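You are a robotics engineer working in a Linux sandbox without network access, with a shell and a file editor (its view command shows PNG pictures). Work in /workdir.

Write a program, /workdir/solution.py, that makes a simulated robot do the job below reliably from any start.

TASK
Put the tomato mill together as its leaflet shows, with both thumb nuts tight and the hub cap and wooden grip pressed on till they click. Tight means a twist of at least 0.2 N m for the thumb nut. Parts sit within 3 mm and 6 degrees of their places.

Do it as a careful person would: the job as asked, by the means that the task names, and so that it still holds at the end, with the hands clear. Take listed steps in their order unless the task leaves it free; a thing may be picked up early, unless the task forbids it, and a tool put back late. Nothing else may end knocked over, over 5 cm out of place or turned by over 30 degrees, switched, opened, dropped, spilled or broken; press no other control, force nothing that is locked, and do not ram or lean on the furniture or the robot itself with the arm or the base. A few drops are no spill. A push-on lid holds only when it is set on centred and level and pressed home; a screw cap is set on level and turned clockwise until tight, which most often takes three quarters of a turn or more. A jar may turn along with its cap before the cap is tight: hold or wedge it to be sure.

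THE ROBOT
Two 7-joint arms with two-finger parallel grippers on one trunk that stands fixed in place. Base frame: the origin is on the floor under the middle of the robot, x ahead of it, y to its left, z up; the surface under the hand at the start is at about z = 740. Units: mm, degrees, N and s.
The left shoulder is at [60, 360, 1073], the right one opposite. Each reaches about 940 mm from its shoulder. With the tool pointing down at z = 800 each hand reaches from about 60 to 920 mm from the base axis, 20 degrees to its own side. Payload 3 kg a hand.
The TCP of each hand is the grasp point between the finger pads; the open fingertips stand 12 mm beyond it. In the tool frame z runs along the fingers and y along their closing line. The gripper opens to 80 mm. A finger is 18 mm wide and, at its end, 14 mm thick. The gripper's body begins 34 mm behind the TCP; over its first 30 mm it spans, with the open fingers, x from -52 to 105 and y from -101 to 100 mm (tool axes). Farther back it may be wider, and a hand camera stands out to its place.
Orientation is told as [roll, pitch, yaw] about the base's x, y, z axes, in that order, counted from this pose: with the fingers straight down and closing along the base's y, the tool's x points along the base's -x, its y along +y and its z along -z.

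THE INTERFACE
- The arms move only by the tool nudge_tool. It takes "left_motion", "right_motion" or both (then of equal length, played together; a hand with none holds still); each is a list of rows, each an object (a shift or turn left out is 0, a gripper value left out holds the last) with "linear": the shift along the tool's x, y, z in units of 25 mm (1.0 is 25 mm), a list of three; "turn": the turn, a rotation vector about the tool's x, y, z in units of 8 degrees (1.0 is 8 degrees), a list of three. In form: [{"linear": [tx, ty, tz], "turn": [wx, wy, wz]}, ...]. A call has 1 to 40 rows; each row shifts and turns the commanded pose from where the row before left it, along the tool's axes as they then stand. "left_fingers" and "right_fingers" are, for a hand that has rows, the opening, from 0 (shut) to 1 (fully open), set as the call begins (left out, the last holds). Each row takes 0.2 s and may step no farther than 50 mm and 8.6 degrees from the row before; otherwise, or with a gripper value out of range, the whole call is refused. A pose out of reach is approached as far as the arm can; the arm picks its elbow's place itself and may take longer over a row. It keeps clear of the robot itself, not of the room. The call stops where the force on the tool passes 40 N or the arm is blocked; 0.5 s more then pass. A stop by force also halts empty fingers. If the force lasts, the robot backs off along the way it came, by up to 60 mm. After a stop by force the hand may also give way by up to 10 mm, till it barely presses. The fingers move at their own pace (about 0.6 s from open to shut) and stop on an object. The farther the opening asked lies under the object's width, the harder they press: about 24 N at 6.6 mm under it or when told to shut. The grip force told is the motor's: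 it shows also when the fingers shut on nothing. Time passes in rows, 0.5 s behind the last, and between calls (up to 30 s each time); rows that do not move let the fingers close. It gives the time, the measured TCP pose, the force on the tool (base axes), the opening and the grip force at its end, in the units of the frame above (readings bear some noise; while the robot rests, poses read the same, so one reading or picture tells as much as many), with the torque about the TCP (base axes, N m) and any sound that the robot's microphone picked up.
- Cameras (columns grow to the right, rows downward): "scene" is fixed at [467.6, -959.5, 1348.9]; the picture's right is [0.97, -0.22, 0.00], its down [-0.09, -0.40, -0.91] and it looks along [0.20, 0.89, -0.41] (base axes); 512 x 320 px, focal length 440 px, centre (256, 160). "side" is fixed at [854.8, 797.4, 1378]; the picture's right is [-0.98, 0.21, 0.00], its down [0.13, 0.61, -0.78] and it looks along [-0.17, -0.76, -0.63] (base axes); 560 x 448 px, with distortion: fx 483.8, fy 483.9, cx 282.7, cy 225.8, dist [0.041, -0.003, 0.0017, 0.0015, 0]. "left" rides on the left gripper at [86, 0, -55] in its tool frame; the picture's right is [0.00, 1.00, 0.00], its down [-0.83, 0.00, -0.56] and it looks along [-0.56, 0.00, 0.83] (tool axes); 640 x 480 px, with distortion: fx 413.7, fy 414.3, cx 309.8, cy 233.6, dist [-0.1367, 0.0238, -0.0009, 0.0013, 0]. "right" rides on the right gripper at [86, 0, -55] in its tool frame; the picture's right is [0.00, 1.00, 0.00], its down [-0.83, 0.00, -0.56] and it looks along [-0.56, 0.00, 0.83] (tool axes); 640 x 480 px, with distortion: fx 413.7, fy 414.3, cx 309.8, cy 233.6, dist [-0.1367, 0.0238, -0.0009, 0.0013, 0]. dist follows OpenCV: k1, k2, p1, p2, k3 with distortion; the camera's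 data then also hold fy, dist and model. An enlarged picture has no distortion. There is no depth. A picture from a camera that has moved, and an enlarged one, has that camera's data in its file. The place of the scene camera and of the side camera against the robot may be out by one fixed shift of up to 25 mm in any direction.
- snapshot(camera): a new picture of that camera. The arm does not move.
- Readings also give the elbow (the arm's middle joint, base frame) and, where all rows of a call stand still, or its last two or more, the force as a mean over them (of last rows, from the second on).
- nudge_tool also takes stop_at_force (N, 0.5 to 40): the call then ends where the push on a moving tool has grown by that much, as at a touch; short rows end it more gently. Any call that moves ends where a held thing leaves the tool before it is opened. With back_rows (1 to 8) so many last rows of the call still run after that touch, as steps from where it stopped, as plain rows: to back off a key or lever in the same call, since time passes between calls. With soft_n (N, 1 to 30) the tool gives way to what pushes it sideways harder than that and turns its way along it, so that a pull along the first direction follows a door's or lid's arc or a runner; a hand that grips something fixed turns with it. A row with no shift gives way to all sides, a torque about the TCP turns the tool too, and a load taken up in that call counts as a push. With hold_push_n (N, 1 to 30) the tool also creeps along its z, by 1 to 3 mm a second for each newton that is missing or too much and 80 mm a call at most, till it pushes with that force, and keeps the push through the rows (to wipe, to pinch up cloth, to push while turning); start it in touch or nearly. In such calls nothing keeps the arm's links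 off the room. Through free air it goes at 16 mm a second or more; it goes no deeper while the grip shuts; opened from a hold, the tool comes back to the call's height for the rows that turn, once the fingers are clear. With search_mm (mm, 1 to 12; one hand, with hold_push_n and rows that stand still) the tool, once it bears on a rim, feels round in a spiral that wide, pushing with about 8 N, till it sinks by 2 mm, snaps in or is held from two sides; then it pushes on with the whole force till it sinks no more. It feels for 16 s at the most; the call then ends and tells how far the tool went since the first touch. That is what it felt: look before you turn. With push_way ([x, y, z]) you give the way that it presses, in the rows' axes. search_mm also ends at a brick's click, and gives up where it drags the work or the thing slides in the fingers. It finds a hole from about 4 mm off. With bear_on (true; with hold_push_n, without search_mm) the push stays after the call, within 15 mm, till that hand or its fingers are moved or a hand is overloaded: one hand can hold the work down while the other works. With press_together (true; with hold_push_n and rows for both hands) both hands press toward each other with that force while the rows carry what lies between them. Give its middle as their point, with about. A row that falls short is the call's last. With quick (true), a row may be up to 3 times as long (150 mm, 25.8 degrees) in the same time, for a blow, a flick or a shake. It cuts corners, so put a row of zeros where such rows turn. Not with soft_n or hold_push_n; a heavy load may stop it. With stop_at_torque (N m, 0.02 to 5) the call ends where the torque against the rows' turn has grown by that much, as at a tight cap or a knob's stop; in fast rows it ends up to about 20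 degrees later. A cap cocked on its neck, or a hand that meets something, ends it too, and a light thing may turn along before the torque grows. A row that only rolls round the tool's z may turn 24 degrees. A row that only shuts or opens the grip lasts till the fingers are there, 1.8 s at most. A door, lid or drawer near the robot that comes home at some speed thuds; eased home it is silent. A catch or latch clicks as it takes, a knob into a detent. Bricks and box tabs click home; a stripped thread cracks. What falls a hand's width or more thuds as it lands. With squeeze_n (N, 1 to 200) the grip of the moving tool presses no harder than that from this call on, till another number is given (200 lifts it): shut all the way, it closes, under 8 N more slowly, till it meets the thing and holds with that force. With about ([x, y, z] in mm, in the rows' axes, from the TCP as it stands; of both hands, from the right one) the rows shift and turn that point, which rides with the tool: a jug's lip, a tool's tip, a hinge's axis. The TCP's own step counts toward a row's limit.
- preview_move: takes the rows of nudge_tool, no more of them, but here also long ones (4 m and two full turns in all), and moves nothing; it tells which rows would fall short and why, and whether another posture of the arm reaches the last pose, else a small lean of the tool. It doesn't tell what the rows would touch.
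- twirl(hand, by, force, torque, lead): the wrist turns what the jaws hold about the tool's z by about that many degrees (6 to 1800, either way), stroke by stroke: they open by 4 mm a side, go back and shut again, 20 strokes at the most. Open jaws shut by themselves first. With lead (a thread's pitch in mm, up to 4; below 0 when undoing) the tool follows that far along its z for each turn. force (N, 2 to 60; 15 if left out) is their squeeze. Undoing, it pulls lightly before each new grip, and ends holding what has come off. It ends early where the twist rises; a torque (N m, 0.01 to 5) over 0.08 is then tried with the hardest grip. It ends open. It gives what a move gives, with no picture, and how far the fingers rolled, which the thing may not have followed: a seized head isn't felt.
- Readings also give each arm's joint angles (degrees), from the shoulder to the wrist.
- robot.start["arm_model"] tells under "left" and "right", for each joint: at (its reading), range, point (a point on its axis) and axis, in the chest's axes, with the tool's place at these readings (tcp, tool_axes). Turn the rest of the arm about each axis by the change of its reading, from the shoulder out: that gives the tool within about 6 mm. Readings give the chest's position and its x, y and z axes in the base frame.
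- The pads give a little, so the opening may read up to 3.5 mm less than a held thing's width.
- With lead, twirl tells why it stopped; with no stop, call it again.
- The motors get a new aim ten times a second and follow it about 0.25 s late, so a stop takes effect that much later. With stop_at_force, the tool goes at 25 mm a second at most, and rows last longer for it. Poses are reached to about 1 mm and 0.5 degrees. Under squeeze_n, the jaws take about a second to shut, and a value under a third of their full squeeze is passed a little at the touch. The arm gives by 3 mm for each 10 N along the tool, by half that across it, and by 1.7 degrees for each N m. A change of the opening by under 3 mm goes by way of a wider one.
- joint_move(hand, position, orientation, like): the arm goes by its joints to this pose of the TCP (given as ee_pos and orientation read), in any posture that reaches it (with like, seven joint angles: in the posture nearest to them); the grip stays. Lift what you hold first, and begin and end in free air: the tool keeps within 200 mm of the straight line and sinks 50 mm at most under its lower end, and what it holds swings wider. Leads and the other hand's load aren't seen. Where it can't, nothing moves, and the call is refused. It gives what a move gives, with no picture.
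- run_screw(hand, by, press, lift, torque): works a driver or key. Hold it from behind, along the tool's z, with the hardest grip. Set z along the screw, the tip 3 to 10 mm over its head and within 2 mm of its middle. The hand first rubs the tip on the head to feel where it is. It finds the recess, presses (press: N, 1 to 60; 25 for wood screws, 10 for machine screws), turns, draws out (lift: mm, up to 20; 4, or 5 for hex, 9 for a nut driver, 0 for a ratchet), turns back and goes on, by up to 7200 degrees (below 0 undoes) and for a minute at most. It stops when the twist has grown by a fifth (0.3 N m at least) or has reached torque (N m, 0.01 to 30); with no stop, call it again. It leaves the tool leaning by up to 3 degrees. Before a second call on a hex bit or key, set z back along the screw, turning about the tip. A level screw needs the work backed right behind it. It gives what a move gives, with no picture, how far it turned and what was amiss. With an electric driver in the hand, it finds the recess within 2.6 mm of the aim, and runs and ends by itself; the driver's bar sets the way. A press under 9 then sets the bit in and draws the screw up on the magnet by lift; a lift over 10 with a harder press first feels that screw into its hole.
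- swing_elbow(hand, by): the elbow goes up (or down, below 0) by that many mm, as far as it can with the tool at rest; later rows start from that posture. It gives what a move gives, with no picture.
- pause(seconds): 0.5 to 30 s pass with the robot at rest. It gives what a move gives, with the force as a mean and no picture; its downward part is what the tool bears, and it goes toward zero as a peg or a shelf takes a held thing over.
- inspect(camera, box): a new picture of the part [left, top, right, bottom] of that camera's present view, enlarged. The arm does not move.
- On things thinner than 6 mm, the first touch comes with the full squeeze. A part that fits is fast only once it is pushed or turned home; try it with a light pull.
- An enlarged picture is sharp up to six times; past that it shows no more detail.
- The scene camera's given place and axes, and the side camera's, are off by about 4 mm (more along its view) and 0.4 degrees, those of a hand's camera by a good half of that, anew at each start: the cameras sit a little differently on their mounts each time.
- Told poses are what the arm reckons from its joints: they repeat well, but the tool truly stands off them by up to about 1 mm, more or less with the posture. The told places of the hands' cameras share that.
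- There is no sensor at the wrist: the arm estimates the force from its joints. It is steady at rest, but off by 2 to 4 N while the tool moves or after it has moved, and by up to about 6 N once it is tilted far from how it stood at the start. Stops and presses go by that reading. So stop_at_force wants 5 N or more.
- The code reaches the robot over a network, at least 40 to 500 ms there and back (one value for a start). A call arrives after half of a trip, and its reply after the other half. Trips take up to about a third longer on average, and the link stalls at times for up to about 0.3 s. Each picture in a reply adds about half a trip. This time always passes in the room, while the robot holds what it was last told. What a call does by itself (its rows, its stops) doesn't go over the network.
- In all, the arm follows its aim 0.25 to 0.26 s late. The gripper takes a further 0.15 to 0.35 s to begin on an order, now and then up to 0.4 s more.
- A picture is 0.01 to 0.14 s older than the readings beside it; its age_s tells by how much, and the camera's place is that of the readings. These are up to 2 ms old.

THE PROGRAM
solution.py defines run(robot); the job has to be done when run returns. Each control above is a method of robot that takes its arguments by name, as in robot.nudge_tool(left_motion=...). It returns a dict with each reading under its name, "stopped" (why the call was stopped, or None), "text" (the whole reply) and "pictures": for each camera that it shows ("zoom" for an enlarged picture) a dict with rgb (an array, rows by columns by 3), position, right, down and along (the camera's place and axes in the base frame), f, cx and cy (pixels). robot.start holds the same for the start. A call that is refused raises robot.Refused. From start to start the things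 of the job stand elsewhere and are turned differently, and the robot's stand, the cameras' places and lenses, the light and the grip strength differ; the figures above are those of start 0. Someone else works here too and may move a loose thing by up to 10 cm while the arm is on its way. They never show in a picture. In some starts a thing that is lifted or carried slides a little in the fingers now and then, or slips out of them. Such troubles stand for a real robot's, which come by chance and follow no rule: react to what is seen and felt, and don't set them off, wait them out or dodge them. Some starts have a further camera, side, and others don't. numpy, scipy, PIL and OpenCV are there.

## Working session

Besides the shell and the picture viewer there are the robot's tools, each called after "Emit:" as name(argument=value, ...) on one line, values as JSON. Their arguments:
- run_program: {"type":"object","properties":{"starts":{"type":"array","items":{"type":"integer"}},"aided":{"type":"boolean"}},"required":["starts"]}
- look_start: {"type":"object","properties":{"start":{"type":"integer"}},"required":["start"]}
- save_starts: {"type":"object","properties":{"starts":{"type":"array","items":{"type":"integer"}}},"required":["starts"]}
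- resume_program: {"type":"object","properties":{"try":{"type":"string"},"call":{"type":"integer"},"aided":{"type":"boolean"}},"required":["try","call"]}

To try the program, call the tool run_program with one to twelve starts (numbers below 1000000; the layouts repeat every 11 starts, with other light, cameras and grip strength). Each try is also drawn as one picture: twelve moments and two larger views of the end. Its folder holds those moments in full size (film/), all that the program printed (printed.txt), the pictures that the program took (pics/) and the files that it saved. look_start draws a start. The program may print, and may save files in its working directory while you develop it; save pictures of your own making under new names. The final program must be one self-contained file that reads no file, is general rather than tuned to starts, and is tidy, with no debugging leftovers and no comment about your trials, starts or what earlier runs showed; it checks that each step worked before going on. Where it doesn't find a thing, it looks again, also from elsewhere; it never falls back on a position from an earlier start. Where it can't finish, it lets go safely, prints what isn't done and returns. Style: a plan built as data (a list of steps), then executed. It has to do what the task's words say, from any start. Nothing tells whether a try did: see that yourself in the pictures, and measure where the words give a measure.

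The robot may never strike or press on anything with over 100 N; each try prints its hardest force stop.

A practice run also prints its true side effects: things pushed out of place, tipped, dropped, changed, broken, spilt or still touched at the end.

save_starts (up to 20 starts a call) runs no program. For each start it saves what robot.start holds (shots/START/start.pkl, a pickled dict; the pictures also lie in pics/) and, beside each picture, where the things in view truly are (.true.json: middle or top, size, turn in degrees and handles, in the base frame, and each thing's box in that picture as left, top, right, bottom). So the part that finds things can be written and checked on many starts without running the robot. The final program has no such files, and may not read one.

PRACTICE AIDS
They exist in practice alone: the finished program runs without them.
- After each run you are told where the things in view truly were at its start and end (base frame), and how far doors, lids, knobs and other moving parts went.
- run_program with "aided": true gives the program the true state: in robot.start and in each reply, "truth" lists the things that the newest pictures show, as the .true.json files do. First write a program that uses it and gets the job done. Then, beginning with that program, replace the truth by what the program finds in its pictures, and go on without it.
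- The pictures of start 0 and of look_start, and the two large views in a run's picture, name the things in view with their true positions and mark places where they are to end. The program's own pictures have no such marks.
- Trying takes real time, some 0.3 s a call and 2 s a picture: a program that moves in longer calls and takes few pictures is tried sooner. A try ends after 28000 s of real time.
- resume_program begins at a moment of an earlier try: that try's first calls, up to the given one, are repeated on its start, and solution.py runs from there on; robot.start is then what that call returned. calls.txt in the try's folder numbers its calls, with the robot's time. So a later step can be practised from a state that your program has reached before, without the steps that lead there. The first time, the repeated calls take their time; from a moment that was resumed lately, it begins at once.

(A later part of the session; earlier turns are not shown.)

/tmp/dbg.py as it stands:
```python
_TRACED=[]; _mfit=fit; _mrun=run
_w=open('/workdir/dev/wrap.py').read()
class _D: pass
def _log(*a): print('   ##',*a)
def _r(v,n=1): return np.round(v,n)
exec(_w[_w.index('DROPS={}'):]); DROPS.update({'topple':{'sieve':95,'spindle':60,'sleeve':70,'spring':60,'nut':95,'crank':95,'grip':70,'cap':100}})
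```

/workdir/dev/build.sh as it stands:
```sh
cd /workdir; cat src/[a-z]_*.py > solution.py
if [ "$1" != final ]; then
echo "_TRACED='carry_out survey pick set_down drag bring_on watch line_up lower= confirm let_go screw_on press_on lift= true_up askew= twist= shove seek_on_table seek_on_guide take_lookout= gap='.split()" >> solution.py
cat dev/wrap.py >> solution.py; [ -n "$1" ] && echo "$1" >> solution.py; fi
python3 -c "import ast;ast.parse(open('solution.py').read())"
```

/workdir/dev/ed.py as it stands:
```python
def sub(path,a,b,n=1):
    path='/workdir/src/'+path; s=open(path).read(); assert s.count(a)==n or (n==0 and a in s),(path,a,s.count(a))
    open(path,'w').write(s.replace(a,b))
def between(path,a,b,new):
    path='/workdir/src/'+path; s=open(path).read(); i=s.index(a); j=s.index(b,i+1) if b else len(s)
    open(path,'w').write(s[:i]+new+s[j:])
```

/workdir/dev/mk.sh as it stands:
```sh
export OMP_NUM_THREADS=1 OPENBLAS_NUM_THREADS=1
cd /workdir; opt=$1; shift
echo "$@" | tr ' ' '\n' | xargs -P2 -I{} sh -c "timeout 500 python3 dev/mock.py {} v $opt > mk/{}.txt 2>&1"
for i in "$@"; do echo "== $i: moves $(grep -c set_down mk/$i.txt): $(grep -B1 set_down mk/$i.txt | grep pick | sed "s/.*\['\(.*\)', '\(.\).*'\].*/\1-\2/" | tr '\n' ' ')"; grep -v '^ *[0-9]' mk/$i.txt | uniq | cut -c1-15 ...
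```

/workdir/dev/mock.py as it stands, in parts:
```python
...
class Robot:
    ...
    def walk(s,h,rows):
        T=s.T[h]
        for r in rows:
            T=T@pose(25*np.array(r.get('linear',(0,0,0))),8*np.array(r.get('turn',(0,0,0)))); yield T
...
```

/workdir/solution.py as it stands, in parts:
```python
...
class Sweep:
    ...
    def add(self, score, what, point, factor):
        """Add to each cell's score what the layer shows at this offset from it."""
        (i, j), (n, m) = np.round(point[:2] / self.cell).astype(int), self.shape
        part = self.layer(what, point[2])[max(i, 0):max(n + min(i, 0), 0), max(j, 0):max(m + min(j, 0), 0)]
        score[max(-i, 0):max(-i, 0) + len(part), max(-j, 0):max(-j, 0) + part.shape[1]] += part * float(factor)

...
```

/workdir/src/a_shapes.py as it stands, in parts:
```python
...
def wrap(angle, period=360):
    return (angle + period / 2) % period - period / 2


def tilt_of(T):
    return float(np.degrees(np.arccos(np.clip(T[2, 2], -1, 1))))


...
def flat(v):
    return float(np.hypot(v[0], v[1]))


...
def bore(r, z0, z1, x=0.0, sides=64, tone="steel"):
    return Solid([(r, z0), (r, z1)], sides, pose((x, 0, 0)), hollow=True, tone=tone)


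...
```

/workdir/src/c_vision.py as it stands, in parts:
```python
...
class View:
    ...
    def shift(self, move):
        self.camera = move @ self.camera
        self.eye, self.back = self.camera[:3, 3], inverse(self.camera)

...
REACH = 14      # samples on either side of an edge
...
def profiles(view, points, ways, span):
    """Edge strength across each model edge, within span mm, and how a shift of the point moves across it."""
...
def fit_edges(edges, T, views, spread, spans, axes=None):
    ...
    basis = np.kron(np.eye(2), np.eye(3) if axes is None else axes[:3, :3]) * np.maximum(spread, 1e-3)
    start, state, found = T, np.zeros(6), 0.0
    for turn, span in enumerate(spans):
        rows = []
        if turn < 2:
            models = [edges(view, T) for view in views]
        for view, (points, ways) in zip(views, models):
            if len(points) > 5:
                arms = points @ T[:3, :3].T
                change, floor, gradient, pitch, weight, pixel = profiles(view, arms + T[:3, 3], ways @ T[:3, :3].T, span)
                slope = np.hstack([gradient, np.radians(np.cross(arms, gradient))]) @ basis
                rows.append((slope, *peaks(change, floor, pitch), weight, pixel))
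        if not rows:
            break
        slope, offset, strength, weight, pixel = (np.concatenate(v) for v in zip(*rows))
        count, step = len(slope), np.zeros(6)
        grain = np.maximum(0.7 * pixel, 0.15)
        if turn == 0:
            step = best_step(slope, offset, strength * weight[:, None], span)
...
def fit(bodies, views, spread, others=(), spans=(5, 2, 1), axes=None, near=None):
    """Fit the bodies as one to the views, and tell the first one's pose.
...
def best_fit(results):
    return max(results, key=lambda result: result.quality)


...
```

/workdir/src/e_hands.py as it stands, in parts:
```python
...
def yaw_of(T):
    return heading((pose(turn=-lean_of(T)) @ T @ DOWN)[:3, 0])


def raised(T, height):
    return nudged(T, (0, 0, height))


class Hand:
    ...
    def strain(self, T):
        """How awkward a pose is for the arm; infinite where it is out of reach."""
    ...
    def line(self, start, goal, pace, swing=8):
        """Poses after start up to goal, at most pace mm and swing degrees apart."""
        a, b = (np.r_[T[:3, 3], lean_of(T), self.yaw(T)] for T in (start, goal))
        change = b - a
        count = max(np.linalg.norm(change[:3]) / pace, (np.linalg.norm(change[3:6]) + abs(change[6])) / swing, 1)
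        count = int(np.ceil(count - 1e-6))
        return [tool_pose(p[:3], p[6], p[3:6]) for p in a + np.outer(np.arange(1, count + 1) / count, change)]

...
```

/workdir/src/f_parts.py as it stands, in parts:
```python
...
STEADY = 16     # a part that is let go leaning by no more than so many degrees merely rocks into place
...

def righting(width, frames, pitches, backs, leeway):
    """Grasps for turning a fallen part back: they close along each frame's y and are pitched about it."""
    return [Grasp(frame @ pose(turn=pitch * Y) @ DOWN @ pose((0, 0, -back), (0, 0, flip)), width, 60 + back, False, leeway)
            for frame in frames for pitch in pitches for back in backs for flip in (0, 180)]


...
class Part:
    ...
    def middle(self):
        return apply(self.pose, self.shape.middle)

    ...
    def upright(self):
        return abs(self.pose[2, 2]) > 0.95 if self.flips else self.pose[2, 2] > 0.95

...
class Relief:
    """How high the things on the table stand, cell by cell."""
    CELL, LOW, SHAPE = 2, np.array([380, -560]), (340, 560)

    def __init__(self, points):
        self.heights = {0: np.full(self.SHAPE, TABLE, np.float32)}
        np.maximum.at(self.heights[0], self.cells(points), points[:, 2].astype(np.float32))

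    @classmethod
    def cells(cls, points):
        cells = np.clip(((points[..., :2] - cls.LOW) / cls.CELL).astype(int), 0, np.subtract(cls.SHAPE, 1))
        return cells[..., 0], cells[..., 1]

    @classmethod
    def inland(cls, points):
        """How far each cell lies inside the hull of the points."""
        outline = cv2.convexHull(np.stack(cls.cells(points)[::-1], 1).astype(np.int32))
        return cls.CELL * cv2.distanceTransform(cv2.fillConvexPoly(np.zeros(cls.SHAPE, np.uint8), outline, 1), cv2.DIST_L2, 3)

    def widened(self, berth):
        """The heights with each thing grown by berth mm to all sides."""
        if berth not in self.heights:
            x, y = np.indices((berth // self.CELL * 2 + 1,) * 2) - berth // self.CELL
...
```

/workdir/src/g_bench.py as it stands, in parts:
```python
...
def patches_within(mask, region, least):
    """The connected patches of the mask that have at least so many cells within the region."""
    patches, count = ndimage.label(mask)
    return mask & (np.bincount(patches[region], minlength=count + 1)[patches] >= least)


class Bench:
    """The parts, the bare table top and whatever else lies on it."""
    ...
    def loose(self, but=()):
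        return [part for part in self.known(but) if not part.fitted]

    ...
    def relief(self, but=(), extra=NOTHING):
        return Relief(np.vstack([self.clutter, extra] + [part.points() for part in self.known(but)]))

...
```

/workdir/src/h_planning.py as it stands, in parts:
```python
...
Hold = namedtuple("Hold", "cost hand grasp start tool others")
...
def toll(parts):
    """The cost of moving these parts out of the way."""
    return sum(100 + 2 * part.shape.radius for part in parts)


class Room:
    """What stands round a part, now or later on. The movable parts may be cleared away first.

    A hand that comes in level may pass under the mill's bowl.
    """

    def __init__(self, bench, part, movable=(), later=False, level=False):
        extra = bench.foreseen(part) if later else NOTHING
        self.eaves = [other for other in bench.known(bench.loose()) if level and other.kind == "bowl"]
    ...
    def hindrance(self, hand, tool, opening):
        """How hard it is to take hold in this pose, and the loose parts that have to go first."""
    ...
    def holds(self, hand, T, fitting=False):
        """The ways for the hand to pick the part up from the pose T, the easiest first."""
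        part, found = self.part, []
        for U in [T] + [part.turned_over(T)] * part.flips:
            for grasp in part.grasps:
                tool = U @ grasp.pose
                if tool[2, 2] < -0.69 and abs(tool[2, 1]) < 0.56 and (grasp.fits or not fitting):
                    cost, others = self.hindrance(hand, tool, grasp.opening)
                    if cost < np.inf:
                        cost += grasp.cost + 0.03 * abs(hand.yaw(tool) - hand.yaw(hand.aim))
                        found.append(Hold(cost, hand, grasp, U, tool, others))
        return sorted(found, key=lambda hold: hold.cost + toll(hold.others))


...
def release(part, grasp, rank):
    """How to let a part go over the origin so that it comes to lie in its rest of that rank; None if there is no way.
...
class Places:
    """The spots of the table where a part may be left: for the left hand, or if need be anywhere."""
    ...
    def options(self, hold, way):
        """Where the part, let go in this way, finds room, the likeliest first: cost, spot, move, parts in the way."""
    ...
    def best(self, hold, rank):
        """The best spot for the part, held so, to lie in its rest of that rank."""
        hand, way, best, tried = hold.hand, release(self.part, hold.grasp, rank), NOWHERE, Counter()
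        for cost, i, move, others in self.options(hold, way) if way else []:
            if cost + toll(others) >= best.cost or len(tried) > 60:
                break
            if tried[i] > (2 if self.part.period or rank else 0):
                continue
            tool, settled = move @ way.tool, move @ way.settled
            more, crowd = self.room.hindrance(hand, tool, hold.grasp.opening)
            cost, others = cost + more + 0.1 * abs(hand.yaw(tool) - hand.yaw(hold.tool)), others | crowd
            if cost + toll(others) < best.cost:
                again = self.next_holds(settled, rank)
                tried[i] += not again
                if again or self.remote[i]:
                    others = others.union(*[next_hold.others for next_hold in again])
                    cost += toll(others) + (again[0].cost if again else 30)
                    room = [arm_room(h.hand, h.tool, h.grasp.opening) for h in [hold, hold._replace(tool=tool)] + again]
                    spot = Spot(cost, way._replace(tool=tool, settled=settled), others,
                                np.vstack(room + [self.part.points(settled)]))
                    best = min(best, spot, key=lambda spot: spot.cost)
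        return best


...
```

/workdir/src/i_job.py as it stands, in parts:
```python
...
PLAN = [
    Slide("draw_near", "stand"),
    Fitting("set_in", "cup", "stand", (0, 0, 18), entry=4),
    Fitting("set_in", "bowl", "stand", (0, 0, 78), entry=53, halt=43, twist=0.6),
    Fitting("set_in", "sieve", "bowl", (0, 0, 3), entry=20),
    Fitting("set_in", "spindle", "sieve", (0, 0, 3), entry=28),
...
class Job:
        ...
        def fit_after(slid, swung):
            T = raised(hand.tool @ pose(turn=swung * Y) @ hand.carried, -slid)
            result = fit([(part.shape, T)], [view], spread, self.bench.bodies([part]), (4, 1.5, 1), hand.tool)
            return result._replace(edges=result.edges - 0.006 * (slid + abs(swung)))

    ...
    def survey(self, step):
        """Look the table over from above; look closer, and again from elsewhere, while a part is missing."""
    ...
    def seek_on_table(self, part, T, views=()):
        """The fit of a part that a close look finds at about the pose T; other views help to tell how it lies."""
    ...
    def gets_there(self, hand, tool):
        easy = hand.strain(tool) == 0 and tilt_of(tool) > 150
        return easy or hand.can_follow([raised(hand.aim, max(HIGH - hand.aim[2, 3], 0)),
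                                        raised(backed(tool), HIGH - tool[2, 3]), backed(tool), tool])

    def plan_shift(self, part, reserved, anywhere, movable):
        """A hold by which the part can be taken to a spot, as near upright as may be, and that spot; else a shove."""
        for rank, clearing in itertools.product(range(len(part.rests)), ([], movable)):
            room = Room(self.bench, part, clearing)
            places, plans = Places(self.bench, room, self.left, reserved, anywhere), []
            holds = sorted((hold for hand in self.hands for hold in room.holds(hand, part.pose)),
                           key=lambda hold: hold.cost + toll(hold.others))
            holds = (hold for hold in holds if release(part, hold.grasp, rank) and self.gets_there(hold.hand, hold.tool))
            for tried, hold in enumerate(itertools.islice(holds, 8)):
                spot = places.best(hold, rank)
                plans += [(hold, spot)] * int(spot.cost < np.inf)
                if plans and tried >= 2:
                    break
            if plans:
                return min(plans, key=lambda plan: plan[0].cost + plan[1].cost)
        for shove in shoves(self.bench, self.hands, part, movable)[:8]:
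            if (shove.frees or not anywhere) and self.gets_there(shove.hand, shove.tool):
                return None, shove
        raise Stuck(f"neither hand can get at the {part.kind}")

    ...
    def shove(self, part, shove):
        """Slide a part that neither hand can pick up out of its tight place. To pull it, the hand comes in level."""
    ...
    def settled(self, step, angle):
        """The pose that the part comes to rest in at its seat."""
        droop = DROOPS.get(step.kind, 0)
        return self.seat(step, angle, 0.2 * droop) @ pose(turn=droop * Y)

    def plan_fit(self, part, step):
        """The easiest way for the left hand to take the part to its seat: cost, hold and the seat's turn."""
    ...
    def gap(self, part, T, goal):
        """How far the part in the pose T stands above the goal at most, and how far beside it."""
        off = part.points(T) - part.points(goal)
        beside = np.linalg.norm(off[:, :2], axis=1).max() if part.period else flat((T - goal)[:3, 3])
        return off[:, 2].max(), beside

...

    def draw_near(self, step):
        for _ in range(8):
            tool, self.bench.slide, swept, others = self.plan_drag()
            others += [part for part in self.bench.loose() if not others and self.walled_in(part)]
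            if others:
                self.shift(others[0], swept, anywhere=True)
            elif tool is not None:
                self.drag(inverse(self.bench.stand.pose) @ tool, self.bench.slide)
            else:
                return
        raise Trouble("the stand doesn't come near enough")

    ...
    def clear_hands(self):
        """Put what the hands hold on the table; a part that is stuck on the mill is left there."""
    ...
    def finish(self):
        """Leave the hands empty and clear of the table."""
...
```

```bash
cd /workdir; sed -n 136,203p dev/mock.py
```

```text
        w=min([x for x in WORLD if x[0]=='nut'],key=lambda x:flat((x[1]-s.T[hand])[:3,3])); d=min(by/360*1.25,w[1][2,3]-902); w[1]=raised(w[1],-d); s.T[hand]=raised(s.T[hand],-d); s.t+=60*d/6; s.w[hand]=41
        return s.reply(stopped='tight: the twist reached' if d<by/360*1.25-.01 else None,**{'fingers rolled':d/1.25*360,'strokes':3})
def fit(bodies,views,spread,others=(),spans=(5,2,1),axes=None,near=None):
    shape,T=bodies[0]; k=next(k for k in SHAPES if SHAPES[k] is shape); P=Part(k); best=(1e9,None)
    for w in WORLD:
        if w[0]==k:
            for U in [w[1]]+[P.turned_over(w[1])]*P.flips:
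                if P.period: U=min([U@pose(turn=(0,0,a)) for a in range(0,360,P.period)],key=lambda V:np.linalg.norm((V-T)[:3,:3]))
                else: U=nudged(T,(U-T)[:3,3],turn_of(tipped(T[:3,2],U[:3,2],180)))
                e=np.abs(P.points(U)-P.points(T)).max()
                if e<best[0]: best=e,U
    if best[0]>3+spans[0]*1.5: return Fit(T,0.1,0.1,0.8)
    return Fit(nudged(best[1],rng.normal(0,.1,3)),0.8-0.01*best[0],0.8,0.8)
def search(b,views):
    for part in b.missing():
        for w in WORLD:
            if w[0]==part.kind and not any(q.kind==w[0] and flat(q.middle()-apply(w[1],q.shape.middle))<8 for q in b.known()):
                if w[1][2,2]<-.99 and part.flips: w[1]=part.turned_over(w[1])
                b.put(part,w[1].copy()); break
Bench.search=search
def read_table(b,views): b.inland,b.clutter,b.table,b.mapped=INLAND,CLUTTER,TBL,True
def sightings(b,part,sweeps,rests):
    out=[]
    for w in WORLD:
        if w[0]==part.kind and not w[2] and not any(q.kind==w[0] and flat(q.middle()-apply(w[1],q.shape.middle))<8 for q in b.known()):
            if w[1][2,2]<-.99 and part.flips: w[1]=part.turned_over(w[1])
            out.append(Sighting(.9,.9,Fit(w[1].copy(),.8,.8,.8)))
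    return out
Bench.sightings=sightings
Bench.search_about=lambda b,part,views,T: best_fit([b.refit(part,views,T)]+[s.fit for s in sightings(b,part,None,None) if flat(apply(s.fit.pose,part.shape.middle)-apply(T,part.shape.middle))<35])
Bench.read_table=read_table
def find_mount(views): return CAMERA,1
robot=Robot()
def trace(name):
    f=getattr(Job,name)
    def g(self,*a,**k):
        t,c=robot.t,time.process_time()
        try: return f(self,*a,**k)
        finally:
            d=[x.kind if hasattr(x,'kind') else x.name for x in a if hasattr(x,'kind') or hasattr(x,'name')]
            hand=a[0] if a and isinstance(a[0],Hand) else a[1].hand if name=='pick' else self.left; d+=[hand.name]
            print('%6.0f %-10s %s  %.0fs cpu %.1f  tool %s yaw %.0f lean %.0f'%(t,name,d,robot.t-t,time.process_time()-c,hand.aim[:3,3].round(),hand.yaw(hand.aim),180-tilt_of(hand.aim)))
    setattr(Job,name,g)
for n in (['pick','set_down','shove','drag','bring_on','carry_out','survey'] if 'v' in OPT else []): trace(n)
if 'move' in OPT:
    _pick=Job.pick; COUNT=[0]; WHEN=set(rng.choice(16,3,replace=False))
    def pick(self,part,hold):
        if COUNT[0] in WHEN:
            w=min([w for w in WORLD if w[0]==part.kind],key=lambda w:flat((w[1]-part.pose)[:3,3]))
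            rel=Relief(np.vstack([CLUTTER]+[apply(x[1],SHAPES[x[0]].cloud) for x in WORLD if x is not w]))
            for _ in range(300):
                U=nudged(w[1],rng.uniform(25,100)*towards(rng.uniform(0,360))); p=part.points(U)
                if rel.gap(p*(1,1,0)+TABLE*Z,8)>-1 and p[:,0].min()>550 and p[:,0].max()<940 and p[:,1].max()<440:
                    print('   ** moved',w[0],w[1][:2,3].round(),U[:2,3].round()); w[1]=U; break
        COUNT[0]+=1
        return _pick(self,part,hold)
    Job.pick=pick
_pushes=shoves; NP=[0]; PICS=[]
def shoves(bench,hands,part,*a):
    dumpbench(bench,f'/workdir/mk/{SEED}_{NP[0]}.pkl')
    NP[0]+=1; r=_pushes(bench,hands,part,*a); print('   ** pushes for',part.kind,[(round(p.cost),p.hand.name[0],p.opening,round(180-tilt_of(p.tool)),p.shift[:2].round().tolist(),[o.kind for o in p.others]) for p in r[:2]])
    PICS.append(topview(bench,[(apply(r[0].tool,finger_points(r[0].opening)),(255,0,255)),(part.points()+r[0].shift,(0,255,0))] if r else [],.7))
    cv2.imwrite(f'/workdir/mk/{SEED}.png',np.vstack([np.hstack((PICS+[PICS[0]*0])[i:i+2]) for i in range(0,len(PICS),2)]))
    if NP[0]>7: print('GIVE UP'); sys.exit()
    return r
if "d" in OPT: exec(open("/tmp/dbg.py").read())
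run(robot)
print('START',S,'time %.0f calls %d pics %d cpu %.0f'%(robot.t,robot.calls,robot.pics,time.process_time()),'fitted',sum(w[2] for w in WORLD))
```

```bash
cd /workdir; cat > dev/drill.py <<'E'

DRILL=[('cap',(1,2)),('grip',(1,2)),('nut',(1,2)),('crank',(1,3))]
def _drill(robot):
    job=Job(robot); step=PLAN[0]; job.survey(step); parts=[]
    for kind,wants in DRILL:
        part=min((p for p in job.bench.loose() if p.kind==kind),key=lambda p:flat(p.middle()-job.left.shoulder)); rests=part.rests; nh=Places.next_holds; ew=Bench.either_way
        Places.next_holds=lambda s,T,rank: nh(s,T,rank) if s.part is not part else [Hold(0,job.left,part.grasps[0],T,raised(job.left.home,0),set())]
        try:
            for want in wants:
                _log('DRILL',kind,want); part.rests=rests[[want]]; job.shift(part); part.rests=rests
                r=job.seek_on_table(part,part.pose)
                if r: part.pose=r.pose
                _log('DRILLED',kind,r and round(tilt_of(r.pose)))
        except job.troubles as e: _log('DRILL FAILED',kind,e); print('drill',kind,e); part.rests=rests; job.clear_hands()
        part.rests=rests; Places.next_holds=nh; parts.append(part)
    for part in parts: part.pose=None
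    job.survey(step)
    for part in parts:
        for _ in range(5):
            try:
                if part.pose is None: job.clear_hands(); job.survey(step)
                if part.pose is None: break
                if part.upright():
                    r=job.seek_on_table(part,part.pose)
                    if r: part.pose=r.pose
                    if r and part.upright(): break
                else: _log('RIGHTING',part.kind,round(tilt_of(part.pose))); job.shift(part)
            except job.troubles as e: print('righting',part.kind,e); job.clear_hands(); job.survey(step)
        print(part.kind,'ends',None if part.pose is None else round(tilt_of(part.pose)))
    job.finish()
E
sed -i 's|^if "d" in OPT: exec(open("/tmp/dbg.py").read())|&\nif "drill" in OPT: _log=lambda *a: print("   ##",*a); exec(open("/workdir/dev/drill.py").read()); run=_drill|' dev/mock.py; sh dev/mk.sh drill 4 7; cat mk/4.txt | cut -c1-150
```

```text
== 4: moves 0: 
== 7: moves 0: 
```

```bash
cd /workdir; ls -la mk/4.txt; export OMP_NUM_THREADS=1 OPENBLAS_NUM_THREADS=1; timeout 100 python3 -u dev/mock.py 4 v drill 2>&1 | cut -c1-150 | tail -30
```

```text
-rw-r--r-- 1 agent agent 0 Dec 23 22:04 mk/4.txt
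    47 shove      ['cap', 'left']  35s cpu 0.3  tool [ 460.  340. 1103.] yaw 0 lean 0
   ## DRILLED cap 0
   ## DRILL grip 1
    89 pick       ['spring', 'right']  15s cpu 0.1  tool [ 811. -169.  794.] yaw -15 lean 0
   104 set_down   ['right', 'right']  12s cpu 0.2  tool [641. 111. 825.] yaw -15 lean 0
   117 pick       ['grip', 'right']  15s cpu 0.1  tool [ 876. -153.  787.] yaw 3 lean 26
   !! strain right [585. -44. 774.] 103 53
   !! strain right [585. -44. 783.] 103 53
   !! strain right [585. -44. 792.] 103 53
   !! strain right [585. -44. 801.] 103 53
   132 set_down   ['right', 'right']  11s cpu 0.2  tool [585. -44. 801.] yaw 103 lean 53
   !! strain right [585. -44. 839.] 103 53
   !! strain right [585. -44. 878.] 103 53
   !! strain right [585. -44. 916.] 103 53
   !! strain right [585. -44. 955.] 103 53
   !! hands close right
   !! strain right [585. -44. 955.] 103 53
   !! hands close right
   ## DRILLED grip 90
   ## DRILL grip 2
   160 pick       ['grip', 'right']  20s cpu 0.2  tool [590. -63. 772.] yaw 103 lean 26
   !! dropped grip 2.1
   180 set_down   ['right', 'right']  10s cpu 0.2  tool [593. -66. 796.] yaw 123 lean 48
   ## DRILLED grip 180
   ## DRILL nut 1
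   199 pick       ['nut', 'left']  19s cpu 0.1  tool [606.  67. 769.] yaw 8 lean 0
   !! dropped nut 2.4
   218 set_down   ['left', 'left']  12s cpu 0.2  tool [614.  53. 798.] yaw -132 lean 50
   ## DRILLED nut 0
   ## DRILL nut 2
```

```bash
cd /workdir; export OMP_NUM_THREADS=1 OPENBLAS_NUM_THREADS=1; cat > /tmp/e4.py <<'E'
exec(open('/workdir/dev/ed.py').read())
H='h_planning.py'
sub(H,"""        for cost, i, move, others in self.options(hold, way) if way else []:
            if cost + toll(others) >= best.cost or len(tried) > 60:
""","""        options = self.options(hold, way) if way else []
        for cost, i, move, others in options[:1500] + options[1500::11]:
            if cost + toll(others) >= best.cost or len(tried) > 60:
""")
E
python3 /tmp/e4.py; sh dev/build.sh final; awk 'length>120{print FILENAME": "FNR": "length}' src/*.py | wc -l; awk 'length>125{print FILENAME": "FNR": "length}' src/*.py; python3 - <<'E'
import ast,re,collections
s=open('/workdir/solution.py').read(); t=ast.parse(s)
names=set()
for n in ast.walk(t):
    if isinstance(n,(ast.FunctionDef,ast.ClassDef)): names.add(n.name)
    elif isinstance(n,ast.Name) and isinstance(n.ctx,ast.Store): names.add(n.id)
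    elif isinstance(n,ast.Attribute) and isinstance(n.ctx,ast.Store): names.add(n.attr)
    elif isinstance(n,ast.arg): names.add(n.arg)
print([n for n in names if len(re.findall(r'\b'+n+r'\b',s))<2])
for f in ast.walk(t):
    if isinstance(f,ast.FunctionDef):
        st={n.id for n in ast.walk(f) if isinstance(n,ast.Name) and isinstance(n.ctx,ast.Store)}|{a.arg for a in f.args.args}
        ld={n.id for n in ast.walk(f) if isinstance(n,ast.Name) and isinstance(n.ctx,ast.Load)}
        if st-ld-{'_','self','cls'}: print(f.name,st-ld)
E
awk 'length>120{print FILENAME":"FNR":"$0}' src/*.py
```

```text
26
src/b_models.py: 32: 130
src/b_models.py: 33: 127
src/d_search.py: 47: 133
src/f_parts.py: 67: 126
src/f_parts.py: 73: 129
src/f_parts.py: 167: 126
src/g_bench.py: 74: 129
src/i_job.py: 355: 128
[]
draw_near {'_', 'step'}
src/b_models.py:29:    "nut": Shape([Solid([(8, 0), (8, 4.4), (13.5, 4.4), (13.5, 13.8)], tone="brass"), bore(4.4, 0, 14, tone="brass")], 1),
src/b_models.py:32:    "cap": Shape([Solid([(10.3, 0), (10.3, 11.2), (9.6, 12.8), (5, 13.7), (1, 14)], tone="red"), bore(3.3, 0, 9, tone="red")], 1),
src/b_models.py:33:    "grip": Shape([Solid([(12.5, 0), (12.5, 31.5), (11.05, 34.6), (1, 35.6)], tone="wood"), bore(4.3, 0, 18, tone="wood")], 1),
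src/c_vision.py:103:    """A fitted pose, the shares of its edges that were found and of its colours that match, and how much of it shows."""
src/c_vision.py:141:    offset = best + 1 - REACH + np.clip(0.5 * (before - after) / np.minimum(before - 2 * here + after, -1e-6), -0.5, 0.5)
src/c_vision.py:162:                change, floor, gradient, pitch, weight, pixel = profiles(view, arms + T[:3, 3], ways @ T[:3, :3].T, span)
src/d_search.py:47:                    grey = np.exp(-(np.log((colours[..., 0] + 6) / (colours[..., 2] + 6) * view.grey[2] / view.grey[0]) / 0.25) ** 2)
src/f_parts.py:23:    """Grasps across an axis: from above, squarely or off the pads' middle, or pitched about the fingers' closing line."""
src/f_parts.py:46:    return [Grasp(frame @ pose(turn=pitch * Y) @ DOWN @ pose((0, 0, -back), (0, 0, flip)), width, 60 + back, False, leeway)
src/f_parts.py:67:                    + righting(3.4, [blade @ pose((32, 0, 0), 90 * X) for blade in BLADES], range(50, 131, 20), [2], STEADY)),
src/f_parts.py:73:                  + righting(68.5, [pose((22, 0, 6), (0, 0, yaw)) for yaw in (84, 96)], (-90, -70, -50, 50, 70, 90), (8, 11), 24)
src/f_parts.py:77:    "nut": Kind(0, False, [Z, X, -Z], pinches(NUT, [9], 6, leeway=48) + righting(NUT, all_round(-3 * Z), [152], [0], 48)),
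src/f_parts.py:79:    "cap": Kind(0, False, [Z, X, -Z], pinches(20, [8.5], 6, leeway=40) + righting(20, all_round(-3 * Z), [152], [0], 40)),
src/f_parts.py:115:        return [(self.resting(T, floor), self.period if abs(T[2, 2]) > 0.999 else 180 if self.flips else 360) for T in poses]
src/f_parts.py:167:        return cls.CELL * cv2.distanceTransform(cv2.fillConvexPoly(np.zeros(cls.SHAPE, np.uint8), outline, 1), cv2.DIST_L2, 3)
src/g_bench.py:74:        spread = (3, 3, 3, 5, 5, 5) if free else (3, 3, 0.4, *[0.05 if level else 1.5] * 2, 5 if part.period or not level else 0)
src/g_bench.py:179:        things = ndimage.binary_closing(patches_within(things, self.inland[Relief.cells(places)] > 25, 100), iterations=3)
src/h_planning.py:148:        far = [Relief.CELL * cv2.distanceTransform((np.maximum(heights, taken) < level).astype(np.uint8), cv2.DIST_L2, 3)
src/h_planning.py:167:                     + 2.5 * np.maximum(32 - space, 0) + 0.8 * np.maximum(60 - inland, 0) + toll([self.part]) * self.remote)
src/h_planning.py:243:            best = min((farther(shove, shift, room) for shove in going), key=lambda shove: shove.cost + toll(shove.others))
src/h_planning.py:271:        if hand.strain(tool) < 15 and relief.gap(body, 24) > 20 and crowd.query(body, distance_upper_bound=60)[0].min() > 55:
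src/i_job.py:112:            result = best_fit([result] + [fit_after(slid, swung) for slid in (0, 5) for swung in (-18, -12, -6, 6, 12, 18)])
src/i_job.py:277:            holds = (hold for hold in holds if release(part, hold.grasp, rank) and self.gets_there(hold.hand, hold.tool))
src/i_job.py:355:                    costs[key] = (room.hindrance(hand, tool, hold.grasp.opening)[0] + hand.strain(raised(tool, step.entry + 14))
src/i_job.py:368:            cost, hold, angle, part = min(((*self.plan_fit(part, step), part) for part in parts), key=lambda plan: plan[0])
src/i_job.py:506:        results = [fit([(part.shape, raised(self.settled(step, angle), height))], views, spread, others, (3.5, 1.2, 0.8))
```

```bash
cd /workdir; export OMP_NUM_THREADS=1 OPENBLAS_NUM_THREADS=1; cat > /tmp/e5.py <<'E'
exec(open('/workdir/dev/ed.py').read())
B,C,D,P,G,H,J='b_models.py','c_vision.py','d_search.py','f_parts.py','g_bench.py','h_planning.py','i_job.py'
sub(B,'(13.5, 13.8)], tone="brass"), bore(','(13.5, 13.8)], tone="brass"),\n                  bore(')
sub(B,'(1, 14)], tone="red"), bore(','(1, 14)], tone="red"),\n                  bore(')
sub(B,'(1, 35.6)], tone="wood"), bore(','(1, 35.6)], tone="wood"),\n                   bore(')
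sub(C,'"""A fitted pose, the shares of its edges that were found and of its colours that match, and how much of it shows."""',
      '"""A fitted pose, with the shares of its edges that were found, of its colours that match and of it that shows."""')
sub(C,'''    offset = best + 1 - REACH + np.clip(0.5 * (before - after) / np.minimum(before - 2 * here + after, -1e-6), -0.5, 0.5)
''','''    bend = np.minimum(before - 2 * here + after, -1e-6)
    offset = best + 1 - REACH + np.clip(0.5 * (before - after) / bend, -0.5, 0.5)
''')
sub(C,'''                arms = points @ T[:3, :3].T
                change, floor, gradient, pitch, weight, pixel = profiles(view, arms + T[:3, 3], ways @ T[:3, :3].T, span)
''','''                arms, ways = points @ T[:3, :3].T, ways @ T[:3, :3].T
                change, floor, gradient, pitch, weight, pixel = profiles(view, arms + T[:3, 3], ways, span)
''')
sub(D,'''                    grey = np.exp(-(np.log((colours[..., 0] + 6) / (colours[..., 2] + 6) * view.grey[2] / view.grey[0]) / 0.25) ** 2)
''','''                    hue = np.log((colours[..., 0] + 6) / (colours[..., 2] + 6) * view.grey[2] / view.grey[0])
                    grey = np.exp(-(hue / 0.25) ** 2)
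''')
sub(P,'"""Grasps across an axis: from above, squarely or off the pads\' middle, or pitched about the fingers\' closing line."""',
      '"""Grasps across an axis: from above, squarely or off the pads\' middle, or pitched about their closing line."""')
sub(P,'def righting(width, frames, pitches, backs, leeway):','def righting(width, frames, pitches, backs, leeway=STEADY):')
sub(P,'''(0, 0, flip)), width, 60 + back, False, leeway)
''','''(0, 0, flip)),
                  width, 60 + back, False, leeway)
''')
sub(P,'], STEADY)','])',4)
sub(P,'''for yaw in (84, 96)], (-90, -70, -50, 50, 70, 90), (8, 11), 24)''','''for yaw in (84, 96)],
                             (-90, -70, -50, 50, 70, 90), (8, 11), 24)''')
sub(P,'leeway=48) + righting(','leeway=48)\n                + righting(')
sub(P,'leeway=40) + righting(','leeway=40)\n                + righting(')
sub(P,'''180 if self.flips else 360) for T in poses]''','''180 if self.flips else 360)
                for T in poses]''')
sub(P,'''        return cls.CELL * cv2.distanceTransform(cv2.fillConvexPoly(np.zeros(cls.SHAPE, np.uint8), outline, 1), cv2.DIST_L2, 3)
''','''        return cls.inside(cv2.fillConvexPoly(np.zeros(cls.SHAPE, np.uint8), outline, 1))
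''')
sub(P,'''    @classmethod
    def inland(cls, points):''','''    @classmethod
    def inside(cls, mask):
        """How far each cell lies inside the mask."""
        return cls.CELL * cv2.distanceTransform(mask.astype(np.uint8), cv2.DIST_L2, 3)

    @classmethod
    def inland(cls, points):''')
sub(H,'''        far = [Relief.CELL * cv2.distanceTransform((np.maximum(heights, taken) < level).astype(np.uint8), cv2.DIST_L2, 3)
               for level in (0.5, 45)]
''','''        far = [Relief.inside(np.maximum(heights, taken) < level) for level in (0.5, 45)]
''')
sub(G,'''        spread = (3, 3, 3, 5, 5, 5) if free else (3, 3, 0.4, *[0.05 if level else 1.5] * 2, 5 if part.period or not level else 0)
''','''        tilt, spin = (0.05, 5 if part.period else 0) if level else (1.5, 5)
        spread = (3, 3, 3, 5, 5, 5) if free else (3, 3, 0.4, tilt, tilt, spin)
''')
sub(G,'''        things = ndimage.binary_closing(patches_within(things, self.inland[Relief.cells(places)] > 25, 100), iterations=3)
''','''        things = patches_within(things, self.inland[Relief.cells(places)] > 25, 100)
        things = ndimage.binary_closing(things, iterations=3)
''')
sub(H,'''0.8 * np.maximum(60 - inland, 0) + toll([self.part]) * self.remote)''','''0.8 * np.maximum(60 - inland, 0)
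                     + toll([self.part]) * self.remote)''')
sub(H,'''for shove in going), key=lambda shove: shove.cost + toll(shove.others))''','''for shove in going), key=outlay)''')
sub(H,'''sorted(found, key=lambda hold: hold.cost + toll(hold.others))''','''sorted(found, key=outlay)''')
sub(H,'''class Room:''','''def outlay(plan):
    """The cost of a hold or a shove, with that of clearing its way."""
    return plan.cost + toll(plan.others)


class Room:''')
sub(H,'''        if hand.strain(tool) < 15 and relief.gap(body, 24) > 20 and crowd.query(body, distance_upper_bound=60)[0].min() > 55:
''','''        if (hand.strain(tool) < 15 and relief.gap(body, 24) > 20
                and crowd.query(body, distance_upper_bound=60)[0].min() > 55):
''')
sub(J,'''            result = best_fit([result] + [fit_after(slid, swung) for slid in (0, 5) for swung in (-18, -12, -6, 6, 12, 18)])
''','''            swings = itertools.product((0, 5), (-18, -12, -6, 6, 12, 18))
            result = best_fit([result, *itertools.starmap(fit_after, swings)])
''')
sub(J,'''            holds = sorted((hold for hand in self.hands for hold in room.holds(hand, part.pose)),
                           key=lambda hold: hold.cost + toll(hold.others))
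            holds = (hold for hold in holds if release(part, hold.grasp, rank) and self.gets_there(hold.hand, hold.tool))
''','''            holds = sorted((hold for hand in self.hands for hold in room.holds(hand, part.pose)), key=outlay)
            holds = (hold for hold in holds
                     if release(part, hold.grasp, rank) and self.gets_there(hold.hand, hold.tool))
''')
sub(J,'''                    costs[key] = (room.hindrance(hand, tool, hold.grasp.opening)[0] + hand.strain(raised(tool, step.entry + 14))
                                  + 0.3 * abs(wrap(yaw_of(tool) + 40)))
''','''                    costs[key] = (room.hindrance(hand, tool, hold.grasp.opening)[0]
                                  + hand.strain(raised(tool, step.entry + 14)) + 0.3 * abs(wrap(yaw_of(tool) + 40)))
''')
sub(J,'''            cost, hold, angle, part = min(((*self.plan_fit(part, step), part) for part in parts), key=lambda plan: plan[0])
''','''            plans = [(*self.plan_fit(part, step), part) for part in parts]
            cost, hold, angle, part = min(plans, key=lambda plan: plan[0])
''')
sub(J,'''        results = [fit([(part.shape, raised(self.settled(step, angle), height))], views, spread, others, (3.5, 1.2, 0.8))
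                   for height in range(0, step.entry + 5, 5)]
''','''        poses = [raised(self.settled(step, angle), height) for height in range(0, step.entry + 5, 5)]
        results = [fit([(part.shape, T)], views, spread, others, (3.5, 1.2, 0.8)) for T in poses]
''')
sub(J,'''    def draw_near(self, step):
''','''    def draw_near(self, _):
        """Bring the stand within the left hand's reach, and clear away what the mill would wall in."""
''')
E
python3 /tmp/e5.py; awk 'length>120{print FILENAME":"FNR":"$0}' src/*.py; sh dev/build.sh "TRIES=5"; time sh dev/mk.sh slip 4 7
```

```text
== 4: moves 8: bridge-l sieve-r spindle-r spring-r crank-r grip-r 
   ** slip sieve [871. -63. 740.] 1.0
   ** slip bridge [ 683. -124.  754.] 0.0
   !! dropped bridge 8.5
   !! hand right hits bridge 2.8 [ 608. -119.  772.]
   ** slip crank [649.   2. 752.] 0.0
START 4 time 1081 calls 575 pics 145 cpu 24 fitted 13
== 7: moves 10: spindle-r nut-r sieve-r spindle-r spring-r nut-l grip-r 
   ** slip bridge [679.  44. 754.] 0.0
   !! dropped bridge 8.1
   !! hand right hits bridge 2.8 [ 682. -138.  772.]
   ** slip nut [585.  77. 754.] -1.0
   !! dropped nut 2.1
START 7 time 1078 calls 584 pics 143 cpu 43 fitted 13
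real	0m43.511s
user	1m6.782s
sys	0m0.448s
```

```bash
cd /workdir; grep -B6 -A6 "hits bridge" mk/4.txt mk/7.txt | cut -c1-150; sed -n 63,127p dev/mock.py
```

```text
mk/4.txt-   ** slip bridge [ 683. -124.  754.] 0.0
mk/4.txt-   487 bring_on   ['bridge', 'left']  17s cpu 0.2  tool [650. -67. 814.] yaw -95 lean 0
mk/4.txt-bridge: the bridge slipped out of the fingers
mk/4.txt-   504 survey     ['bridge', 'left']  23s cpu 0.2  tool [ 460.  340. 1103.] yaw 0 lean 0
mk/4.txt-   527 pick       ['bridge', 'right']  14s cpu 0.1  tool [ 704. -128.  779.] yaw 5 lean 0
mk/4.txt-   !! dropped bridge 8.5
mk/4.txt:   !! hand right hits bridge 2.8 [ 608. -119.  772.]
mk/4.txt:   !! hand right hits bridge 2.8 [ 608. -119.  772.]
mk/4.txt-   541 set_down   ['right', 'right']  10s cpu 0.1  tool [ 598. -119.  814.] yaw 85 lean 34
mk/4.txt-   551 pick       ['bridge', 'left']  21s cpu 0.2  tool [ 601. -139.  768.] yaw -95 lean 0
mk/4.txt-   527 bring_on   ['bridge', 'left']  72s cpu 2.3  tool [782. 128. 904.] yaw -99 lean 0
mk/4.txt-   487 carry_out  ['bridge', 'left']  117s cpu 2.8  tool [782. 128. 949.] yaw -99 lean 0
mk/4.txt-   604 pick       ['nut', 'left']  17s cpu 0.1  tool [632. -13. 769.] yaw -36 lean 0
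mk/4.txt-   604 bring_on   ['nut', 'left']  28s cpu 0.4  tool [769.  51. 924.] yaw -39 lean 0
--
mk/7.txt-   ** slip bridge [679.  44. 754.] 0.0
mk/7.txt-    33 set_down   ['left', 'left']  2s cpu 0.0  tool [676.  57. 796.] yaw -84 lean 0
mk/7.txt-stand: the bridge slipped out of the fingers
mk/7.txt-    34 survey     ['stand', 'left']  26s cpu 0.2  tool [590.  94. 899.] yaw -27 lean 14
mk/7.txt-    60 pick       ['bridge', 'right']  20s cpu 0.1  tool [696.  32. 779.] yaw -50 lean 0
mk/7.txt-   !! dropped bridge 8.1
mk/7.txt:   !! hand right hits bridge 2.8 [ 682. -138.  772.]
mk/7.txt:   !! hand right hits bridge 2.8 [ 682. -138.  772.]
mk/7.txt-    80 set_down   ['right', 'right']  9s cpu 0.1  tool [ 680. -148.  814.] yaw -10 lean 34
mk/7.txt-    89 drag       ['left']  28s cpu 0.3  tool [713. 126. 955.] yaw 84 lean 0
mk/7.txt-     0 carry_out  ['stand', 'left']  117s cpu 2.7  tool [713. 126. 955.] yaw 84 lean 0
mk/7.txt-   117 pick       ['cup', 'left']  16s cpu 0.1  tool [701. 313. 804.] yaw -78 lean 0
mk/7.txt-   117 bring_on   ['cup', 'left']  28s cpu 0.4  tool [797. 125. 808.] yaw -84 lean 0
mk/7.txt-   117 carry_out  ['cup', 'left']  32s cpu 0.4  tool [797. 125. 853.] yaw -84 lean 0
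    def nudge_tool(s,**k):
        stopped=None; extra={}; n=0
        for h in ('left','right'):
            rows=k.get(h+'_motion')
            if rows is None: continue
            assert 1<=len(rows)<=40
            for r in rows:
                if np.linalg.norm(r['linear'])*25>50 or np.linalg.norm(r['turn'])*8>8.6: raise Refused('row too long %s'%r)
            if h+'_fingers' in k:
                want=80*k[h+'_fingers']; assert 0<=want<=80
                if s.held[h] and want>s.w[h]:
                    w=s.held[h][0]; s.held[h]=None; z,seat=s.support(w); P=Part(w[0])
                    if not seat:
                        w[1]=topple(P,w[1])
                    drop=P.shape.bottom(w[1])-z
                    if drop>2 and w[0]!='spring': print('   !! dropped',w[0],round(drop,1))
                    w[1]=P.resting(w[1],z); w[2]=seat
                    if seat and w[0]=='crank': w[1]=w[1]@pose((0,0,.6),(0,3,0))
                if want==0 and s.w[h]>0 and not s.held[h] and s.T[h][2,3]<TABLE+208:
                    best=min(WORLD,key=lambda w:np.linalg.norm(apply(w[1],SHAPES[w[0]].cloud)-s.T[h][:3,3],axis=1).min()+(8 if w[0]=='stand' else 0)-(4 if SHAPES[w[0]].radius<30 else 0))
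                    s.held[h]=(best,inverse(s.T[h])@best[1]); s.w[h]=min({g.width for g in Part(best[0]).grasps}|{4.3},key=lambda x:abs(min(x+SPARE,80)-s.w[h])+.01*(x==4.3)) if best[0]!='stand' else 4.3
                elif not s.held[h]: s.w[h]=want
            H=Hand(s,h,start); prev=s.T[h]; m=0
            for i,T in enumerate(s.walk(h,rows)):
                m+=max(0.2,np.linalg.norm((T-prev)[:3,3])/25 if 'stop_at_force' in k else 0); prev=T
                if s.held[h]:
                    w,g=s.held[h]; z,seat=s.support([w[0],T@g,0]); low=SHAPES[w[0]].bottom(T@g)
                    if low<z-(1.0 if 'stop_at_force' in k else 0.8) and w[0]!='stand':
                        if 'stop_at_force' in k:
                            T=raised(T,z-low); stopped='touch'
                            if w[0] in('cap','grip') and seat: extra['heard']='snap'
                        else: print('   !! rams',w[0],round(z-low,1))
                    w[1]=T@g
                    if 'slip' in OPT and w[0]!='stand' and not seat and 'stop_at_force' not in k and len(rows)>4 and rng.random()<0.008:
                        P=Part(w[0]); R,_=P.rest_poses()[rng.integers(len(P.rests))]
                        for tr in range(200):
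                            U=pose((*(w[1][:2,3]+rng.normal(0,20+tr/3,2)),0),(0,0,rng.uniform(0,360)))@R
                            if Relief(np.vstack([apply(x[1],SHAPES[x[0]].cloud) for x in WORLD if x is not w])).gap(P.points(U)*(1,1,0)+TABLE*Z,4)>-1: break
                        w[1]=U; s.held[h]=None; s.w[h]=0; stopped='the held thing left the tool'; print('   ** slip',w[0],U[:3,3].round(),U[2,2].round())
                elif 'stop_at_force' in k and T[2,3]<770.2 and flat((T-next(x for x in WORLD if x[0]=='stand')[1])[:3,3])<50:
                    T=raised(T,770.2-T[2,3]); stopped='touch'
                if s.w[h]==0 and not s.held[h]:
                    for w in WORLD:
                        while not w[2] and w[0]!='stand' and abs((T-s.T[h])[2,3])<.5 and SHAPES[w[0]].depth(apply(inverse(w[1])@T,finger_points(0))).max()>0: w[1]=nudged(w[1],.5*unit((T-s.T[h])[:3,3]*(1,1,0)))
                s.T[h]=T
                if np.isinf(H.strain(T)): print('   !! strain',h,T[:3,3].round(),round(yaw_of(T)),round(180-tilt_of(T)))
                s.collide(h)
                if stopped: break
            n=max(n,m)
        s.t+=n
        if 'stop_at_torque' in k: stopped='the torque grew'
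        return s.reply(stopped=stopped,**extra)
    def collide(s,h):
        pts=apply(s.T[h],hand_points(s.w[h])); held=s.held[h][0] if s.held[h] else None
        o='left' if h=='right' else 'right'
        if np.linalg.norm((s.T[h]-s.T[o])[:3,3])<500 and cKDTree(apply(s.T[o],hand_points(s.w[o]))).query(pts[::3],distance_upper_bound=30)[0].min()<25: print('   !! hands close',h)
        if pts[:,2].min()<TABLE: print('   !! hand in table',h)
        pts=pts[pts[:,2]<TABLE+200]
        for w in WORLD:
            if w is held or not len(pts): continue
            d=SHAPES[w[0]].depth(apply(inverse(w[1]),pts)).max()
            if d>0.7: print('   !! hand',h,'hits',w[0],round(d,1),s.T[h][:3,3].round())
            if held and flat((w[1]-held[1])[:3,3])<200:
                d=SHAPES[w[0]].depth(apply(inverse(w[1])@held[1],SHAPES[held[0]].cloud)).max()
                if d>(3.5 if w[2] or w[0]=='stand' else 1) and not w[2]&(held[0]=='stand'): print('   !! held',held[0],'hits',w[0],round(d,1),s.T[h][:3,3].round())
```

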